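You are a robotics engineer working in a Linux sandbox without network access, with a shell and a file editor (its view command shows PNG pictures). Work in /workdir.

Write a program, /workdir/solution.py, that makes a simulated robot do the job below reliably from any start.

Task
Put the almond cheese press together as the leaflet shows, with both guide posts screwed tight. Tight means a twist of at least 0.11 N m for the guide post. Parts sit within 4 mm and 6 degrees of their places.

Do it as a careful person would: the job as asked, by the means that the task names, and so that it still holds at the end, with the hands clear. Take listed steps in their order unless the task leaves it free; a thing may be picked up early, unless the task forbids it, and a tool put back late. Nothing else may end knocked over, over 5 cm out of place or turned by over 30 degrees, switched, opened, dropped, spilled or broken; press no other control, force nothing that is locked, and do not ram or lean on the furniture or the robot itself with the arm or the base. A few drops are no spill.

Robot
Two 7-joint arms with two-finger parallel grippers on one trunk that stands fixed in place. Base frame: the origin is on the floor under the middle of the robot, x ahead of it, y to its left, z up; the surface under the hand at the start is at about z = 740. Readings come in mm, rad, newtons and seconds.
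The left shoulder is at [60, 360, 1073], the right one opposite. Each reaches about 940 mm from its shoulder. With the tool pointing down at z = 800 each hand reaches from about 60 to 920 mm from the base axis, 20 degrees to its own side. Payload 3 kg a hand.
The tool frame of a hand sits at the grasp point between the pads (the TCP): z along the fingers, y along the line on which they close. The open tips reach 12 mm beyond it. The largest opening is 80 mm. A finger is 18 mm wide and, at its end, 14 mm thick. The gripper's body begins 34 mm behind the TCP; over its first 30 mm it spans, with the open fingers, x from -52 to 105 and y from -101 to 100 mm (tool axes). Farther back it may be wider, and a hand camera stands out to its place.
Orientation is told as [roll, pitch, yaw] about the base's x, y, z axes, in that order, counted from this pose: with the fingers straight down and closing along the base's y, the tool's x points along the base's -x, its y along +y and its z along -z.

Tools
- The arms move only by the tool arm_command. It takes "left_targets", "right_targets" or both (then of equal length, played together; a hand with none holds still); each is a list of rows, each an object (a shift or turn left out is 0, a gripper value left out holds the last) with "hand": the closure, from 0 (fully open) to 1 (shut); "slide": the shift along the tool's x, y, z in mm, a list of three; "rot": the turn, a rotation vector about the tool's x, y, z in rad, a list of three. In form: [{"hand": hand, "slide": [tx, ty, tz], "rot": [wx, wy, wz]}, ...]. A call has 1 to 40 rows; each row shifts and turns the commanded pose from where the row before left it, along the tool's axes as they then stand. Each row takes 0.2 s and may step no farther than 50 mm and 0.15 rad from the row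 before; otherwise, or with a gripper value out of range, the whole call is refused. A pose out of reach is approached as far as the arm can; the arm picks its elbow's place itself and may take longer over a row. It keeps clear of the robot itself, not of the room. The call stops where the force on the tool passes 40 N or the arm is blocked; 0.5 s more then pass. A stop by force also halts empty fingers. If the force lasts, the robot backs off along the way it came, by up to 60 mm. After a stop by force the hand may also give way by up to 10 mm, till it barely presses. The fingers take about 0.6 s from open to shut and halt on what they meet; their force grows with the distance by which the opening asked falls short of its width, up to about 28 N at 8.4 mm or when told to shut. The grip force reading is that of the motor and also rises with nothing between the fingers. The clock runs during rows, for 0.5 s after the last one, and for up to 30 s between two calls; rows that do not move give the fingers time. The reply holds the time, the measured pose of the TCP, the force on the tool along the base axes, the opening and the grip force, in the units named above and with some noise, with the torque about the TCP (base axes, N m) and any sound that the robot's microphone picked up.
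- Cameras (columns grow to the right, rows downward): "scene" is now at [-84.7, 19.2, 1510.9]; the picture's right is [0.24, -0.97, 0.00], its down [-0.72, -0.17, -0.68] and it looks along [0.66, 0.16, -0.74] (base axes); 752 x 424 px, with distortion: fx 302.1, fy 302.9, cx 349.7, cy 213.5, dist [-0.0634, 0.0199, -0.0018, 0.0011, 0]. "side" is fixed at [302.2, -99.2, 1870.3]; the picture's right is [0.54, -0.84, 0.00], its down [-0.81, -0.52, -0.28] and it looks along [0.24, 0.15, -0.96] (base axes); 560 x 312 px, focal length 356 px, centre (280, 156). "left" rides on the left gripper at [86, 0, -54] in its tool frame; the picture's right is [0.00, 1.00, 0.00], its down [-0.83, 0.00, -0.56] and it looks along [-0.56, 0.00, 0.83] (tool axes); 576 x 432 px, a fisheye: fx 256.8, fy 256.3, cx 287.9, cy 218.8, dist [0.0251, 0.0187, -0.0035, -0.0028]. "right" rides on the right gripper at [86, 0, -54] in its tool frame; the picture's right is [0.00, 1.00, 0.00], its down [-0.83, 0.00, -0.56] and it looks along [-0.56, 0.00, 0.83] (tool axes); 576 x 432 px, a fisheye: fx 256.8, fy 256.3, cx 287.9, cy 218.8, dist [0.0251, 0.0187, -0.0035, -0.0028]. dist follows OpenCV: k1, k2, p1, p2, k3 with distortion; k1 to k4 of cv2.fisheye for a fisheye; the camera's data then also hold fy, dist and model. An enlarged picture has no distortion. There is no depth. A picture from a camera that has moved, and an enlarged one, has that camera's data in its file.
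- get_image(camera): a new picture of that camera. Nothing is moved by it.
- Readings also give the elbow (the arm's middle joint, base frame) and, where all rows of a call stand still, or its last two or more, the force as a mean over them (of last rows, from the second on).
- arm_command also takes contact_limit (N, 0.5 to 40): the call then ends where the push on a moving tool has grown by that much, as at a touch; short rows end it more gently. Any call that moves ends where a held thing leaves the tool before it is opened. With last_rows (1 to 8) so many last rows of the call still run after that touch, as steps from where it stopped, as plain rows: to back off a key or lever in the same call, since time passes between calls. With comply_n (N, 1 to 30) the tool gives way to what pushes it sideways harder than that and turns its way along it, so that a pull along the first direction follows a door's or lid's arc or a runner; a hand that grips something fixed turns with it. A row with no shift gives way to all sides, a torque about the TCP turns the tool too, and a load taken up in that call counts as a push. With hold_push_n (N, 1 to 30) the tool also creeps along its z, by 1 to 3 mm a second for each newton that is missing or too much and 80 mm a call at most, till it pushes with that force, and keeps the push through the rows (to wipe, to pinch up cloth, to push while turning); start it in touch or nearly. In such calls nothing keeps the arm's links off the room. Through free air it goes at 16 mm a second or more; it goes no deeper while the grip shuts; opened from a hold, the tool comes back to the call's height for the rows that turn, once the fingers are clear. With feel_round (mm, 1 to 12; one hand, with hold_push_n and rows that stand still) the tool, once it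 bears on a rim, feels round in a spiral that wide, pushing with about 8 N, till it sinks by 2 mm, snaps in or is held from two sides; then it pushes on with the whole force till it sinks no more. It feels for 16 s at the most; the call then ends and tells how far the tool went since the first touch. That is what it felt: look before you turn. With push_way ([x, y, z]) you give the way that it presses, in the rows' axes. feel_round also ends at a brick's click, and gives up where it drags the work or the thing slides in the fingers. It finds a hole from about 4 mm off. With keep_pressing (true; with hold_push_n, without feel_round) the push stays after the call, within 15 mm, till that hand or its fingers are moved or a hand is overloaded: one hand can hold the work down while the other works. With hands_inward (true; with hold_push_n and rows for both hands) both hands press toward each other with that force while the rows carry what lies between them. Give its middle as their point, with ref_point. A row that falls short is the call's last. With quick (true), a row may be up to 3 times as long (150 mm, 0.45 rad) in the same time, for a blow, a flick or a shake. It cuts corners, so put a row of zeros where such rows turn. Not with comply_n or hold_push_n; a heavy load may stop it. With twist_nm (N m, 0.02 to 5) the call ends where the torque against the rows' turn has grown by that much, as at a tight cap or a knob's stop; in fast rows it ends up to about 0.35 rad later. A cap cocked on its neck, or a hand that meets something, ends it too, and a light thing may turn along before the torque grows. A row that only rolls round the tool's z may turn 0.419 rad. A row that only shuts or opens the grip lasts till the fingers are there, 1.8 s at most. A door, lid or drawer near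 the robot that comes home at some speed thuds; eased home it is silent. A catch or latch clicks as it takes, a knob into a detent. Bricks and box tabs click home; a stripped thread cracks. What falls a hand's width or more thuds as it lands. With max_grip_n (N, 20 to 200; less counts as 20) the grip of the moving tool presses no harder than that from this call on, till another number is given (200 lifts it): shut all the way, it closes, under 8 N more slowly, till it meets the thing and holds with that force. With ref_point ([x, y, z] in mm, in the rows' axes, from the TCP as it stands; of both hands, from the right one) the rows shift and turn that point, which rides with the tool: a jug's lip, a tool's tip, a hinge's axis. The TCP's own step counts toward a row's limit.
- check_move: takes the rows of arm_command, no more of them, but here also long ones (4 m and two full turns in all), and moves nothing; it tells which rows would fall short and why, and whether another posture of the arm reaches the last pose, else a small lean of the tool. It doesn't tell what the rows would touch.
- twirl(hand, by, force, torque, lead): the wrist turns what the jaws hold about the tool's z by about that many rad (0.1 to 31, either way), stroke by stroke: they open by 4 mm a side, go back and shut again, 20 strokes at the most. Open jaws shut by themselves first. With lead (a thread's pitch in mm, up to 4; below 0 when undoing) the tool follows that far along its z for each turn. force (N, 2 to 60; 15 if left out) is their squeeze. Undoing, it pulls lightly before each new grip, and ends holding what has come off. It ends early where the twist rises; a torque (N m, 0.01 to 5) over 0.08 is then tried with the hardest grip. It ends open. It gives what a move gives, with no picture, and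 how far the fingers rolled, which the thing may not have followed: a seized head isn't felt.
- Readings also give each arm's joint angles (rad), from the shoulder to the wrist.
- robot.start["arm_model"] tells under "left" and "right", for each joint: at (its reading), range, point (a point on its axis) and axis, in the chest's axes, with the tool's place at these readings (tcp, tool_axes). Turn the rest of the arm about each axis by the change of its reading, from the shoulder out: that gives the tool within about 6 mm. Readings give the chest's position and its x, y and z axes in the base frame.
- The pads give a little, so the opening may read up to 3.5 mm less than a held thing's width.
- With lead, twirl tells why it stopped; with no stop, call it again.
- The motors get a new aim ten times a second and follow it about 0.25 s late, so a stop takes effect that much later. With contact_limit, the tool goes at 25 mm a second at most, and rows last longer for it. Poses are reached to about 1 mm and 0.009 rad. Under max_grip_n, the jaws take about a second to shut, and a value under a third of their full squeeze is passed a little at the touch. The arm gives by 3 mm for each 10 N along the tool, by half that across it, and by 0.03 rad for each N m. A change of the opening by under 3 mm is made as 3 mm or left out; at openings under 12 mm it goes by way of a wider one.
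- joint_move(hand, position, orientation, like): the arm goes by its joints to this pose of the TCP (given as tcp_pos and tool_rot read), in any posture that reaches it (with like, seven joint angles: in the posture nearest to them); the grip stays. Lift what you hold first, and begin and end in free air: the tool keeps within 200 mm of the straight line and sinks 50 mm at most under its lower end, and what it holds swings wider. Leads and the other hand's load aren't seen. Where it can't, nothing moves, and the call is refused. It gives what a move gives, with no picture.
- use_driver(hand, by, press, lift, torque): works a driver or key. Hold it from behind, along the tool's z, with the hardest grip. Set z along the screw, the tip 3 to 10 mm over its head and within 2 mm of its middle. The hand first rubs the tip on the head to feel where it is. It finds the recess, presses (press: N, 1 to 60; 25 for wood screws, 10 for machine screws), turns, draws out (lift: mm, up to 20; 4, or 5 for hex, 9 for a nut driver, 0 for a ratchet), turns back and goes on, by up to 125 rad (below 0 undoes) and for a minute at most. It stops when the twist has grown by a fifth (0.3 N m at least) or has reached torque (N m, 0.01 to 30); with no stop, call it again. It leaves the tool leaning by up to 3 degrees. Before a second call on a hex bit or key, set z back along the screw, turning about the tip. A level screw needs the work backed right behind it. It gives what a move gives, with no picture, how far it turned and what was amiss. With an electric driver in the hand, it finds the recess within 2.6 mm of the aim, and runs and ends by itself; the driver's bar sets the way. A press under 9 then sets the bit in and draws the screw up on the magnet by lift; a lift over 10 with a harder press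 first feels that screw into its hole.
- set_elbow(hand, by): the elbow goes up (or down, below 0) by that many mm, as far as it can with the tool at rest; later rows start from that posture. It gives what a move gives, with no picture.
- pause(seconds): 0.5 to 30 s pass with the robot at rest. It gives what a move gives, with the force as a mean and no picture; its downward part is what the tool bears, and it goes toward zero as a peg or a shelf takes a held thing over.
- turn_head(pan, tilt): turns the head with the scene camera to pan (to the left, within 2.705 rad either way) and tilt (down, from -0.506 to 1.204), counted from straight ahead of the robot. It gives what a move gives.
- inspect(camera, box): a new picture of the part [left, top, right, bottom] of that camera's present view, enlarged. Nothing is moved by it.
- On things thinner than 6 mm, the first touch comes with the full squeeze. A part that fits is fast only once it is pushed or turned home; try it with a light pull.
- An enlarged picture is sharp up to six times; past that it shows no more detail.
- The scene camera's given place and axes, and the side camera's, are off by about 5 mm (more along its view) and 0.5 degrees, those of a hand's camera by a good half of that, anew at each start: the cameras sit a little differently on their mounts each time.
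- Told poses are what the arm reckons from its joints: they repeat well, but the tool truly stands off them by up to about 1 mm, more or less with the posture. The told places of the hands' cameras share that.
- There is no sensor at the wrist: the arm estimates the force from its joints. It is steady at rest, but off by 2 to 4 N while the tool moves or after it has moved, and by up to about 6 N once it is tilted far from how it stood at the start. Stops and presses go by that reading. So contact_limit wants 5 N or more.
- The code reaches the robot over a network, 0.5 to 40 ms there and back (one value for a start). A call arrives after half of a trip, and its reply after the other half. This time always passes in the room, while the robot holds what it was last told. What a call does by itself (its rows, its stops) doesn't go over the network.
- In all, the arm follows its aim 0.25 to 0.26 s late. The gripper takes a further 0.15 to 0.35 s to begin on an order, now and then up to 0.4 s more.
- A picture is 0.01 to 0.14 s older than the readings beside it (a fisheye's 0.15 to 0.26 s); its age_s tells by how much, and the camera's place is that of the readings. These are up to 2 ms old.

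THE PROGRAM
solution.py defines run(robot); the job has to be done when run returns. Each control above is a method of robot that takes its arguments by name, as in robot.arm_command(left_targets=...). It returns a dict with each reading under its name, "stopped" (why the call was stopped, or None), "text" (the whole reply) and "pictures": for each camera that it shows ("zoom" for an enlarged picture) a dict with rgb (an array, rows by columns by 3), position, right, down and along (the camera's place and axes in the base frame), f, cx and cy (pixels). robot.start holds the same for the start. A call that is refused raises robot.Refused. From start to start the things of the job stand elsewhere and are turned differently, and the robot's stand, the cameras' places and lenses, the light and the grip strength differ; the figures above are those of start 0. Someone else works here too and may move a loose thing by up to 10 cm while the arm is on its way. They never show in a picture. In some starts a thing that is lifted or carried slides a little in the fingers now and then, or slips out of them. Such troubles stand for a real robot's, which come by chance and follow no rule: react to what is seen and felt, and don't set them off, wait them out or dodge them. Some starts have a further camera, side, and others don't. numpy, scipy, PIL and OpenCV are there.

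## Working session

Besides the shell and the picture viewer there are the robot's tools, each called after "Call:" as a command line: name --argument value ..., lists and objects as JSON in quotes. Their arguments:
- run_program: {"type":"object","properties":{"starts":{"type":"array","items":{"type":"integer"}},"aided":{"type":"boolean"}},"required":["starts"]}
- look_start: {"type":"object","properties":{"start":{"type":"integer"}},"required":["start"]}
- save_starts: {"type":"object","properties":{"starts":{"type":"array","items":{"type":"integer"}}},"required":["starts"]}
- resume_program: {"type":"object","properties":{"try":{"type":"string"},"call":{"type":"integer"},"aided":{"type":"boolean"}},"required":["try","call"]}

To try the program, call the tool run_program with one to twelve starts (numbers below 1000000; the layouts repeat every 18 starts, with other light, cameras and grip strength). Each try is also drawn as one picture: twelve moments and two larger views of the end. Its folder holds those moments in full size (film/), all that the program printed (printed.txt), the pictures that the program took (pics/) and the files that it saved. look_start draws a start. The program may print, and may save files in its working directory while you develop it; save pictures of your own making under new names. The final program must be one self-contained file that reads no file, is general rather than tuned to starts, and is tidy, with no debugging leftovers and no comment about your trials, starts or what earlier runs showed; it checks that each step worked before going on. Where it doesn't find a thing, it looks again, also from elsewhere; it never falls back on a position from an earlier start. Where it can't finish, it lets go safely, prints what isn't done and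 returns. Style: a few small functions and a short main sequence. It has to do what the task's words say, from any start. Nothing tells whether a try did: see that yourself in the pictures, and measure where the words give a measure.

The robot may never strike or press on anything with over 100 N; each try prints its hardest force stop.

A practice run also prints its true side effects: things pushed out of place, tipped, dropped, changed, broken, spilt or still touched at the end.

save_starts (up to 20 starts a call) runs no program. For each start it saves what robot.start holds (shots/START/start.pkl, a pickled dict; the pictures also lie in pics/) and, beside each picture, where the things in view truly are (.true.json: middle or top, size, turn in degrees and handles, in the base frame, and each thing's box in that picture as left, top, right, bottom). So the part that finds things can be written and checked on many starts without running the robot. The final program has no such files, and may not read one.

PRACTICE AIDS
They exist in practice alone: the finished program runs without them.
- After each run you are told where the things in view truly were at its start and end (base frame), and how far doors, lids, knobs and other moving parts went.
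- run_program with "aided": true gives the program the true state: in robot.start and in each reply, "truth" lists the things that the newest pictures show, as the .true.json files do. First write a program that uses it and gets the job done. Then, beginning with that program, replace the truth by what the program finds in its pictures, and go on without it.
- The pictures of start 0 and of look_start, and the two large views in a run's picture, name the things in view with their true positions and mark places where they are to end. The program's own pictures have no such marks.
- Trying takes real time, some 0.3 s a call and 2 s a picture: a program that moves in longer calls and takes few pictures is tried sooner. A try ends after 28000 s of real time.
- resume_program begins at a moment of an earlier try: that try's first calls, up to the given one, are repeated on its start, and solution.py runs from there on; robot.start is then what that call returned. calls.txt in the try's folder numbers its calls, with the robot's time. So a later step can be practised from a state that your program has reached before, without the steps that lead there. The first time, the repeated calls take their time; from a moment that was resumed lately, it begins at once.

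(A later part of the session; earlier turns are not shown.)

```bash
cd /workdir/dev && ls -la && cat build.sh && cat a_geom.py b_vision.py
```

```text
total 144
drwxr-xr-x 2 agent agent  4096 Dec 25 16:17 .
drwxr-xr-x 8 agent agent  4096 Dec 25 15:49 ..
-rw-r--r-- 1 agent agent  7443 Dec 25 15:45 a_geom.py
-rw-r--r-- 1 agent agent  6965 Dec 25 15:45 b_vision.py
-rw-r--r-- 1 agent agent  3039 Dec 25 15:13 base0.py
-rwxr-xr-x 1 agent agent   209 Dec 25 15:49 build.sh
-rw-r--r-- 1 agent agent  2202 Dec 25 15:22 bundle.pkl
-rw-r--r-- 1 agent agent  5976 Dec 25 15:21 bundle.py
-rw-r--r-- 1 agent agent  6043 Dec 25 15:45 c_find.py
-rw-r--r-- 1 agent agent   625 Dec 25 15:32 common.py
-rw-r--r-- 1 agent agent  4992 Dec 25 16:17 d_arm.py
-rw-r--r-- 1 agent agent  1454 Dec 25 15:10 e1.py
-rw-r--r-- 1 agent agent  2120 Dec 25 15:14 e2.py
-rw-r--r-- 1 agent agent  1439 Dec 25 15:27 e3.py
-rw-r--r-- 1 agent agent   905 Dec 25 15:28 e4.py
-rw-r--r-- 1 agent agent  5055 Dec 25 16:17 e_cell.py
-rw-r--r-- 1 agent agent 10564 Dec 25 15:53 f_job.py
-rw-r--r-- 1 agent agent   457 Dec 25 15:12 mont.py
-rw-r--r-- 1 agent agent  2034 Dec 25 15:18 ortho.py
-rw-r--r-- 1 agent agent   576 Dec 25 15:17 show.py
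-rw-r--r-- 1 agent agent  1903 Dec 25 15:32 t_col.py
-rw-r--r-- 1 agent agent  1825 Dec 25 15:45 t_det.py
-rw-r--r-- 1 agent agent   568 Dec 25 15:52 t_lay.py
-rw-r--r-- 1 agent agent  1790 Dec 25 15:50 t_plan.py
-rw-r--r-- 1 agent agent  1418 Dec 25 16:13 x1.py
-rw-r--r-- 1 agent agent  1420 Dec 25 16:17 x2.py
-rw-r--r-- 1 agent agent  5213 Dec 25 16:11 z_dev.py
#!/bin/bash
# usage: build.sh [extra files]
cd /workdir/dev; cat a_geom.py b_vision.py c_find.py d_arm.py e_cell.py f_job.py "$@" > ../solution.py; python3 -m py_compile ../solution.py && wc -l ../solution.py
"""Assemble the almond cheese press: posts, tray, moulds, followers, board, weights, tie bar.

Every part is a model of upright prisms. The models are matched to the pictures to find,
grip, seat and check the parts, and they keep the hands clear of everything else.
Lengths are in mm, angles in rad, poses are 4x4 matrices in the robot's base frame.
"""
import copy
import itertools
from collections import namedtuple
from functools import lru_cache

import cv2
import numpy as np
from numpy.linalg import inv, norm
from scipy.spatial import Delaunay, cKDTree
from scipy.spatial.transform import Rotation

TABLE = 740.0


class Trouble(Exception):
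    """A step did not go as planned."""


# ---------------------------------------------------------------- geometry

def pose(x=0.0, y=0.0, z=0.0, yaw=0.0, pitch=0.0, roll=0.0):
    T = np.eye(4)
    T[:3, :3] = Rotation.from_euler("xyz", [roll, pitch, yaw]).as_matrix()
    T[:3, 3] = x, y, z
    return T


def twist(v):
    """The pose made of a shift v[:3] and a rotation vector v[3:]."""
    T = np.eye(4)
    T[:3, :3] = Rotation.from_rotvec(v[3:]).as_matrix()
    T[:3, 3] = v[:3]
    return T


def carry(T, points):
    return points @ T[:3, :3].T + T[:3, 3]


def heading(T):
    return np.arctan2(T[1, 0], T[0, 0])


def lean(T):
    return np.arccos(np.clip(T[2, 2], -1, 1))


def lifted(T, height):
    return pose(z=height) @ T


def wrap(angle):
    return (angle + np.pi) % (2 * np.pi) - np.pi


Prism = namedtuple("Prism", "length width low high corner x y", defaults=(6.0, 0.0, 0.0))


def rod(diameter, low, high, x=0.0):
    return Prism(diameter, diameter, low, high, diameter / 2, x)


def pair(diameter, low, high, x):
    return [rod(diameter, low, high, x), rod(diameter, low, high, -x)]


SOLIDS = {
    "base": [Prism(244, 112, 0, 26), Prism(170, 97.4, 26, 30.6), *pair(8, 26, 38, 100)],
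    "post": [rod(20, 0, 151.5), rod(12, 151.5, 167)],
    "tray": [Prism(153, 78.6, 0, 24, 7.2)],
    "mould": [rod(58, 0, 55)],
    "follower": [rod(49, 1, 10.5), rod(24, 10.5, 74.5)],
    "board": [Prism(240, 52, 0, 16), *pair(10, 16, 41, 48)],
    "weight": [rod(54, 0.5, 30.5)],
    "bar": [Prism(232, 30, 0, 16)],
    "stand": [Prism(120, 60, 0, 14)],
    "leaflet": [Prism(420, 303, -4, 0, 0.5, 0, 151.5)],
}
HOLES = {
    "base": [Prism(155.5, 81.5, 30.6, 30.6, 0.5)],
    "mould": [rod(53.2, 55, 55)],
    "board": pair(22, 16, 16, 100),
    "weight": [rod(11.2, 30.5, 30.5)],
    "bar": pair(13, 16, 16, 100),
}


class Thing:
    def __init__(self, kind, T, solids=None):
        self.kind, self.T = kind, T
        self.solids = solids or SOLIDS[kind]

    def at(self, T):
        return Thing(self.kind, T, self.solids)

    @property
    def xy(self):
        return self.T[:2, 3]

    def distance(self, points):
        """Signed distance of the points from the thing's surface."""
        p = carry(inv(self.T), points)
        best = np.full(len(p), np.inf)
        for s in self.solids:
            u = np.abs(p[:, 0] - s.x) - s.length / 2 + s.corner
            v = np.abs(p[:, 1] - s.y) - s.width / 2 + s.corner
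            side = np.hypot(np.maximum(u, 0), np.maximum(v, 0)) + np.minimum(np.maximum(u, v), 0) - s.corner
            end = np.maximum(s.low - p[:, 2], p[:, 2] - s.high)
            best = np.minimum(best, np.hypot(np.maximum(side, 0), np.maximum(end, 0))
                              + np.minimum(np.maximum(side, end), 0))
        return best

    def hides(self, points, eye, margin):
        """Whether the thing, grown by margin, lies between each point and the eye."""
        p, e = carry(inv(self.T), points), carry(inv(self.T), eye)
        start, step = p @ FACES.T, (e - p) @ FACES.T + 1e-9
        hidden = np.zeros(len(p), bool)
        for s in self.solids:
            t = (extent(s) + margin - start) / step
            hidden |= np.where(step < 0, t, 0).max(1).clip(0) < np.where(step > 0, t, 1).min(1).clip(max=1)
        return hidden

    def surface(self):
        return carry(self.T, np.vstack([skin(s) for s in self.solids]))

    def core(self):
        """Forty points spread through the thing, a little under its surface."""
        points = self.surface()
        points = points[np.linspace(0, len(points) - 1, 40).astype(int)]
        return points + 0.15 * (points.mean(0) - points)


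FACES = np.array([[np.cos(a), np.sin(a), 0] for a in np.arange(32) * np.pi / 16] + [[0, 0, 1], [0, 0, -1]])


@lru_cache(None)
def extent(s):
    """How far the prism reaches along each of FACES."""
    flat = FACES[:-2, :2]
    side = flat @ [s.x, s.y] + np.abs(flat) @ [s.length / 2 - s.corner, s.width / 2 - s.corner] + s.corner
    return np.r_[side, s.high, -s.low]


@lru_cache(None)
def outline(s, spacing=4.0):
    """Points round a prism's cross section, in order, with their outward normals."""
    points, normals = [], []
    half = np.array([s.length, s.width]) / 2 - s.corner
    arc = max(2, round(s.corner * np.pi / 2 / spacing), 0 if half.any() or spacing > 4 else 6)
    corners = half * [[1, 1], [-1, 1], [-1, -1], [1, -1], [1, 1]]
    for k, (a, b) in enumerate(zip(corners, corners[1:])):
        count = round(norm(b - a) / spacing / 1.5)
        angles = np.pi / 2 * (k + np.r_[(np.arange(arc) + 0.5) / arc, np.ones(count)])
        share = np.r_[np.zeros(arc), (np.arange(count) + 0.5) / max(count, 1)]
        normals.append(np.c_[np.cos(angles), np.sin(angles), 0 * angles])
        points.append(np.c_[a + share[:, None] * (b - a) + [s.x, s.y], 0 * share] + s.corner * normals[-1])
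    return np.vstack(points), np.vstack(normals)


@lru_cache(None)
def skin(s):
    """Points about 12 mm apart on a prism's surface."""
    ring = outline(s, 9.0)[0]
    levels = np.linspace(s.low, s.high, 2 + int((s.high - s.low) / 14))
    across = [mid + np.linspace(-0.5, 0.5, 2 + int(size / 14))[1:-1] * size
              for mid, size in ((s.x, s.length), (s.y, s.width))]
    caps = np.array(list(itertools.product(*across, (s.low, s.high)))).reshape(-1, 3)
    return np.vstack([ring + [0, 0, z] for z in levels] + [caps])


def edges(things, eye, others=()):
    """The points of the things' edges and silhouettes that the eye sees, with their directions."""
    points, ways = [], []
    for thing in things:
        e = carry(inv(thing.T), eye)
        p, w = [], []
        for s in thing.solids + HOLES.get(thing.kind, []):
            ring, normals = outline(s)
            for z in {s.low, s.high}:
                p.append(ring + [0, 0, z])
                w.append(np.cross([0, 0, 1], normals))
            facing = ((e - ring) * normals).sum(1)
            levels = np.arange(s.low + 2, s.high - 1, 3.0)[:, None] * [0, 0, 1]
            for i in np.flatnonzero(facing * np.roll(facing, 1) < 0):
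                share = facing[i] / (facing[i] - facing[i - 1])
                bulge = s.corner * (1 / norm((normals[i] + normals[i - 1]) / 2) - 1) * 4 * share * (1 - share)
                p.append(ring[i] + share * (ring[i - 1] - ring[i]) + bulge * normals[i] + levels)
                w.append(0 * levels + [0, 0, 1])
        points.append(carry(thing.T, np.vstack(p)))
        ways.append(np.vstack(w) @ thing.T[:3, :3].T)
    points, ways = np.vstack(points), np.vstack(ways)
    for group, margin in ((things, -0.35), (others, 2.0)):
        for thing in group:
            seen = ~thing.hides(points, eye, margin)
            points, ways = points[seen], ways[seen]
    return points, ways


# ---------------------------------------------------------------- pictures

def camera_pose(pic):
    T = np.eye(4)
    T[:3, :3] = Rotation.from_matrix(np.array([pic["right"], pic["down"], pic["along"]]).T).as_matrix()
    T[:3, 3] = pic["position"]
    return T


def pixels(pic, camera, points):
    """Where points appear in a picture with the lens of pic, taken from the pose camera."""
    x, y, z = np.moveaxis(carry(inv(camera), points), -1, 0)
    if pic.get("model") == "fisheye":
        radius = np.hypot(x, y) + 1e-9
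        angle = np.arctan2(radius, z)
        scale = angle * np.polyval([*pic["dist"][::-1], 1], angle ** 2) / radius
    else:
        scale = 1 / np.maximum(z, 1.0)
        if "dist" in pic:
            scale = scale * np.polyval([*pic["dist"][1::-1], 1], (x * x + y * y) * scale ** 2)
    return np.stack([pic["f"] * x * scale + pic["cx"], pic.get("fy", pic["f"]) * y * scale + pic["cy"]], -1)


def sample(image, uv):
    """Interpolated values of an image at a 2-D array of pixels, 0 outside it."""
    uv = uv.astype(np.float32)
    return np.concatenate([cv2.remap(image, part, None, cv2.INTER_LINEAR)
                           for part in np.array_split(uv, 1 + len(uv) // 30000)])


OPPONENT = np.array([[1 / 3, 1 / 3, 1 / 3], [2, -2, 0], [0.5, 0.5, -1]], np.float32)


class View:
    """A picture, the pose of its camera and the robot's own parts that may block it."""

    def __init__(self, pic, correction=np.eye(4), blockers=()):
        self.pic, self.T, self.blockers = pic, camera_pose(pic) @ correction, list(blockers)
        self.eye = self.T[:3, 3]
        logs = np.log(pic["rgb"].astype(np.float32) + 20)
        self.colour = cv2.GaussianBlur(logs @ OPPONENT.T, (0, 0), 1.0)
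        gx, gy = (cv2.Sobel(self.colour, -1, *d, scale=1 / 8) for d in ((1, 0), (0, 1)))
        strength = np.sqrt((gx * gx + gy * gy).sum(2, keepdims=True))
        doubled = np.dstack([(gx * gx - gy * gy).sum(2), 2 * (gx * gy).sum(2)])
        self.orientation = doubled / (strength ** 2 + 0.035 ** 2)

    def pixels(self, points):
        return pixels(self.pic, self.T, points)

    def pixel_size(self, points):
        return norm(points - self.eye, axis=-1) / self.pic["f"]

    def contains(self, uv):
        size = np.array(self.colour.shape[1::-1])
        lens = size[0] / 2 if self.pic.get("model") == "fisheye" else np.inf
        return ((uv > 3) & (uv < size - 4)).all(-1) & (norm(uv - size / 2, axis=-1) < lens)

    def edges(self, things, others=()):
        """Visible edge points, their pixels and the normals of the edges in the picture."""
        points, ways = edges(things, self.eye, self.blockers + list(others))
        uv = self.pixels(points)
        along = self.pixels(points + 0.1 * ways) - uv
        normals = along[:, ::-1] * [1, -1] / (norm(along, axis=1, keepdims=True) + 1e-9)
        inside = self.contains(uv)
        return points[inside], uv[inside], normals[inside]

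    def agreement(self, uv, normals, blur):
        """For each row of pixels: how well the picture's edges run the way the model's do."""
        field = cv2.GaussianBlur(self.orientation, (0, 0), max(blur, 0.3))
        x, y = normals.T
        return (sample(field, uv) * np.c_[x * x - y * y, 2 * x * y]).sum(2).mean(1)

    def match(self, things, others, radius):
        """For each visible edge point: its normal, the nearest clear edge along it, and if there is one."""
        points, uv, normals = self.edges(things, others)
        if len(points) == 0:
            return points, normals, uv, np.zeros(0, bool)
        steps = np.linspace(-1, 1, 41)
        span = np.maximum(radius / self.pixel_size(points), 2.0)
        line = uv[:, None] + (span[:, None] * steps)[..., None] * normals[:, None]
        half = 0.8 * normals[:, None]
        change = norm(sample(self.colour, line + half) - sample(self.colour, line - half), axis=2)
        peaks = np.pad((change[:, 1:-1] >= change[:, :-2]) & (change[:, 1:-1] > change[:, 2:]), ((0, 0), (1, 1)))
        merit = change * peaks * np.exp(-steps ** 2)
        return points, normals, line[np.arange(len(uv)), merit.argmax(1)], merit.max(1) > 0.03


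def shifted(things, move):
    return [t.at(move @ t.T) for t in things]


def search(view, things, frame, grid, others=(), step=1.5):
    """The move, among the twists of the grid about frame, that lays the things best on the picture."""
    points, _, normals = view.edges(things, others)
    if len(points) < 10:
        return np.eye(4)
    keep = slice(None, None, 1 + len(points) // 200)
    local = carry(inv(frame), points[keep])
    turned = np.einsum("gij,pj->gpi", Rotation.from_rotvec(grid[:, 3:]).as_matrix(), local)
    uv = view.pixels(carry(frame, turned + grid[:, None, :3]))
    scores = view.agreement(uv, normals[keep], 0.5 * step / view.pixel_size(points).mean())
    return frame @ twist(grid[scores.argmax()]) @ inv(frame)


def grid_of(*axes):
    """All twists with each component within (limit, step), or 0 where the axis is given as 0."""
    ranges = [np.arange(-a[0], a[0] + 1e-6, a[1]) if a else [0.0] for a in axes]
    return np.array(list(itertools.product(*ranges)))


def refine(views, things, frame, sigma, others=(), radii=(2.5, 1.2, 0.7), mount=np.zeros(6)):
    """Fit a rigid group of things to the pictures' edges.

    sigma and mount tell how far the group (about frame) and the camera may be off.
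    Returns the group's move, the camera's correction and the share of the edges that were found.
    """
    scale, x = np.r_[sigma, mount], np.zeros(12)

    def unpack(x):
        return frame @ twist(x[:6] * scale[:6]) @ inv(frame), twist(x[6:] * scale[6:])

    for radius in radii:
        move, fix = unpack(x)
        found = [View.match(corrected(v, fix), shifted(things, move), others, radius) for v in views]
        back = inv(move)

        def gaps(x):
            move, fix = unpack(x)
            return np.concatenate([((pixels(v.pic, v.T @ fix, carry(move @ back, p)) - hit) * n).sum(1)
                                   * v.pixel_size(p) for v, (p, n, hit, _) in zip(views, found)])

        valid = np.concatenate([f[3] for f in found])
        if valid.sum() < 10:
            return np.eye(4), np.eye(4), 0.0
        start, gap = x, gaps(x)
        slope = np.array([(gaps(x + 1e-3 * e) - gap) * 1e3 if s else 0 * gap for e, s in zip(np.eye(12), scale)]).T
        for _ in range(5):
            error = gap + slope @ (x - start)
            weight = valid / (1 + (4 * error / radius) ** 2) * 600 * len(views) / len(gap)
            x = x - np.linalg.solve(slope.T @ (weight[:, None] * slope) + np.eye(12), slope.T @ (weight * error) + x)
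    size = np.concatenate([v.pixel_size(f[0]) for v, f in zip(views, found)])
    return *unpack(x), float(np.mean(valid & (np.abs(gaps(x)) < np.maximum(0.4, 0.8 * size))))


def corrected(view, fix):
    other = copy.copy(view)
    other.T = view.T @ fix
    other.eye = other.T[:3, 3]
    return other
```

```bash
cd /workdir/dev && cat c_find.py d_arm.py
```

```text
# ---------------------------------------------------------------- finding things

UPRIGHT = pose(z=TABLE)
COUNT = {"base": 1, "leaflet": 1, "board": 1, "bar": 1, "stand": 1, "post": 2, "tray": 1,
         "mould": 2, "follower": 2, "weight": 2}
ROUND = ("post", "mould", "follower", "weight")
RESTS = {"leaflet": [pose(z=TABLE + 2, roll=np.radians(60))]}
# Bounds on (brightness, redness), both counted from the table's green.
WOOD, PALE = ((-0.7, 0.42), (1.5, 1.2)), ((-0.4, 0.11), (2.0, 0.42))
COLOURS = {"leaflet": PALE, "tray": PALE, "mould": PALE,
           "follower": ((-1.5, 0.38), (0.2, 1.2)), "weight": ((-2.0, 0.06), (-0.1, 0.42))}
AREA = np.array(list(itertools.product(np.arange(260, 1021, 5.0), np.arange(-500, 701, 5.0), [0.0])))


def tint(view):
    """Brightness and redness of each pixel, counted from the table's green."""
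    uv = view.pixels(AREA[::13] + [0, 0, TABLE])
    seen = sample(view.colour, uv[view.contains(uv), None])[:, 0]
    seen = seen[seen[:, 0] > 3.6]
    green = np.median(seen[seen[:, 1] <= np.percentile(seen[:, 1], 50)], axis=0)
    return (view.colour - green)[..., :2]


def silhouettes(view, things):
    mask = np.zeros(view.colour.shape[:2], np.uint8)
    for thing in things:
        for s in thing.solids:
            uv = view.pixels(carry(thing.T, skin(s))).clip(-3000, 3000)
            cv2.fillConvexPoly(mask, cv2.convexHull(np.int32(uv.round())), 1)
    return mask


def guesses(view, model, known):
    """Rough poses in which a model may lie about, from its colour and its edges: (score, pose)."""
    low, high = COLOURS.get(model.kind, WOOD)
    colour = tint(view)
    coloured = ((colour > low) & (colour < high)).all(2) & (silhouettes(view, known) == 0)
    coloured = cv2.blur(coloured.astype(np.float32), (5, 5))
    turns = np.arange(-110, -69, 2.0) if model.kind == "leaflet" else np.arange(0, 180, 4.0)
    if model.kind in ROUND:
        turns = [0.0] if lean(model.T) < 0.1 else np.arange(0, 360, 6.0)
    for yaw in np.radians(turns):
        points, cells = carry(pose(yaw=yaw), model.core()), AREA
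        for probes, share in ((points.mean(0, keepdims=True), 0.2), (points[::5], 0.4), (points, 0.55)):
            if len(cells):
                cells = cells[sample(coloured, view.pixels(cells[:, None] + probes)).mean(1) > share]
        patches = (cells[:, :2] // 70) @ [100, 1]
        for patch in np.unique(patches):
            near = cells[patches == patch]
            middle = near.mean(0)
            rim, _, normals = view.edges([model.at(pose(*middle, yaw) @ model.T)])
            if len(rim) > 30:
                keep = slice(None, None, 1 + len(rim) // 120)
                scores = view.agreement(view.pixels(rim[keep] + (near - middle)[:, None]), normals[keep],
                                        2.0 / view.pixel_size(middle + model.T[:3, 3]))
                yield scores.max(), pose(*near[scores.argmax()], yaw) @ model.T


def settle(view, things, others, reach=6.0, turn=0.05):
    """The move that fits things resting on something level, and the quality of the fit."""
    frame = pose(*things[0].T[:3, 3])
    step = max(1.5, reach / 20)
    turning = things[0].kind not in ROUND or lean(things[0].T) > 0.1
    grid = grid_of((reach, step), (reach, step), 0, 0, 0, turning and (turn, min(turn, step / 100)))
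    rough = search(view, things, frame, grid, others, step)
    fine, _, quality = refine([view], shifted(things, rough), rough @ frame, [3, 3, 1, 0, 0, 0.03 * turning],
                              others, (1.5 * step, 1.2, 0.7))
    return fine @ rough, quality


def likeness(view, thing, others):
    """How well the picture shows the thing, from about 0 (not at all) to 1."""
    points, uv, normals = view.edges([thing], others)
    share = len(points) / len(edges([thing], view.eye)[0])
    return view.agreement(uv[None], normals, 0.7)[0] * share ** 0.3 if share > 0.3 else 0.0


def overlap(a, b):
    return a.distance(b.core()).min() < -3 or b.distance(a.core()).min() < -3


def confirm(candidates, known):
    """Those of the candidates (view, thing) that the pictures bear out, fitted, the best first."""
    fits, found = [], []
    for view, thing in candidates:
        thing = thing.at(settle(view, [thing], known)[0] @ thing.T)
        fits.append((likeness(view, thing, known), thing))
    for score, thing in sorted(fits, key=lambda fit: -fit[0]):
        if score > 0.42 and not any(overlap(thing, other) for other in known + found):
            found.append(thing)
    return found


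def detect(views, kind, known):
    """The things of a kind that lie about on the table and are not among the known ones."""
    candidates = []
    for view, rest in itertools.product(views, RESTS.get(kind, [UPRIGHT])):
        best = []
        for _, T in sorted(guesses(view, Thing(kind, rest), known), key=lambda guess: -guess[0]):
            if len(best) < 5 and all(norm((T - other)[:2] * [150, 0, 150, 1]) > 14 for other in best):
                best.append(T)
        candidates += [(view, Thing(kind, T)) for T in best]
    return confirm(candidates, known)


def chart(views, known):
    """The cells of bare table, and points that fill whatever else stands on it."""
    cells = AREA[(AREA[:, :2] % 10 == 0).all(1)] + [0, 0, TABLE]
    columns = cells[:, None] + np.arange(0, 131, 10)[:, None] * [0, 0, 1]
    bare, odd = np.zeros(len(cells), bool), np.zeros(columns.shape[:2], bool)
    for view in views:
        colour, uv = tint(view), view.pixels(columns)
        green = cv2.medianBlur(np.uint8((np.abs(colour[..., 1]) < 0.11) & (colour[..., 0] < 0.6)), 5)
        explained = cv2.dilate(silhouettes(view, known), np.ones((11, 11)))
        bare |= sample(np.float32(green), uv)[:, 0] > 0.5
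        odd |= sample(np.float32((green | explained) == 0), uv) > 0.5
    top = Delaunay(cells[bare, :2])
    inside = np.all([top.find_simplex(cells[:, :2] + d) >= 0 for d in ((20, 0), (-20, 0), (0, -20))], axis=0)
    return cells[bare], columns[np.logical_and.accumulate(odd, axis=1) & inside[:, None]]


# ---------------------------------------------------------------- one arm

# A hand pose has z up and the camera toward -x when the fingers point down; FLIP gives the tool frame.
FLIP = np.diag([-1.0, 1.0, -1.0, 1.0])
PALM = [Prism(48, 204, 34, 145), Prism(24, 34, 47, 85, 1.0, 40)]
BODY = PALM + [Prism(34, 24, 52, 87, 1.0, -89), Prism(50, 10, 70, 100, 1.0, -50), rod(92, 100, 260)]


def fingers(opening):
    return [Prism(18, thick, low, high, 1.0, 0.0, side * (opening + thick) / 2)
            for side in (-1, 1) for thick, low, high in ((14, -12, 9), (20, 9, 16), (27, 16, 34))]


class Arm:
    def __init__(self, robot, side):
        self.robot, self.side, self.sign = robot, side, 1 if side == "left" else -1
        self.shoulder = np.array([60, 360 * self.sign, 1073])
        self.home = pose(330, 710 * self.sign, 1100, 0.6 * self.sign)
        self.read(robot.start)
        self.lens = robot.start["pictures"][side]
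        self.mount = inv(self.T) @ camera_pose(self.lens)
        self.correction = np.eye(4)
        self.load = None

    def read(self, reply):
        self.T = pose(*reply[self.side + "_tcp_pos"], *reply[self.side + "_tool_rot"][::-1])
        self.opening = reply[self.side + "_grip_width"]
        return reply

    def command(self, rows, **options):
        """Play the rows; returns why they were stopped, or None."""
        for k in range(0, len(rows), 40):
            reply = self.read(self.robot.arm_command(**{self.side + "_targets": rows[k:k + 40]}, **options))
            if reply["stopped"]:
                return reply["stopped"]
        return None

    def wrist(self, T):
        """Where the wrist lies, in the hand's axes, with the hand at T."""
        toward = carry(inv(T), self.shoulder)[:2]
        return np.r_[88 * toward / norm(toward), 207]

    def roll(self, T):
        """How far the last joint is from the middle of its range, with the hand at T."""
        x, y, _ = self.wrist(T)
        return wrap(np.arctan2(y, -x) + self.sign * np.pi / 4)

    def stretch(self, T):
        return norm(carry(T, self.wrist(T)) - self.shoulder)

    def reaches(self, T):
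        return 290 < self.stretch(T) < 706 and abs(self.roll(T)) < 2.6

    def path(self, start, goal, step, turn=0.13):
        """Poses along the straight line, turning the way that keeps the last joint in its range."""
        ends = []
        for T in (start, goal):
            roll, pitch, yaw = Rotation.from_matrix(T[:3, :3]).as_euler("xyz")
            x, y, _ = T[:3, 3] - self.shoulder
            expected = np.arctan2(y, x) - self.sign * np.pi / 4 + self.roll(T)
            ends.append(np.r_[T[:3, 3], expected + wrap(yaw - expected), pitch, roll])
        change = ends[1] - ends[0]
        count = int(max(norm(change[:3]) / step, norm(change[3:]) / turn)) + 1
        return [pose(*p) for p in np.linspace(*ends, count + 1)]

    def go(self, goal, step, **options):
        """One straight move; rows count in tenths of a mm and a degree, so each makes up for the last."""
        rows, aim = [], self.T @ FLIP
        for T in self.path(self.T, goal, step)[1:]:
            change = inv(aim) @ T @ FLIP
            slide = change[:3, 3].round(1)
            turn = np.radians(Rotation.from_matrix(change[:3, :3]).as_rotvec(degrees=True).round(1))
            rows.append({"slide": slide.tolist(), "rot": turn.tolist()})
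            aim = aim @ twist(np.r_[slide, turn])
        return self.command(rows, **options)

    def move(self, goal, within=3.0):
        """Move through free air till the hand is that near to the goal."""
        for _ in range(4):
            off = inv(goal) @ self.T
            if norm(off[:3, 3]) + 100 * Rotation.from_matrix(off[:3, :3]).magnitude() < within:
                return
            stopped = self.go(goal, 35.0)
            if stopped:
                raise Trouble(f"the {self.side} hand was stopped: {stopped}")
        if norm(goal[:3, 3] - self.T[:3, 3]) > 3:
            raise Trouble(f"the {self.side} hand fell short")

    def lower(self, goal):
        """Go down gently to the goal or to a touch; returns the height that is left."""
        self.go(goal, 3.0, contact_limit=7)
        return self.T[2, 3] - goal[2, 3]

    def grip(self, opening):
        self.command([{"hand": float(np.clip(1 - opening / 80, 0, 1))}])

    def look(self, things=()):
        """A picture from the hand's camera, enlarged on the things if there are any."""
        self.command([{}])
        if things:
            uv = pixels(self.lens, self.T @ self.mount, np.vstack([t.surface() for t in things]))
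            box = np.r_[uv.min(0) - 14, uv.max(0) + 14].clip([90, 10, 110, 30], [466, 390, 486, 410])
            pic = self.robot.inspect(camera=self.side, box=[int(b) for b in box])["pictures"]["zoom"]
        else:
            pic = self.robot.get_image(camera=self.side)["pictures"][self.side]
        return View(pic, self.correction, [Thing("hand", self.T, PALM + fingers(self.opening))])
```

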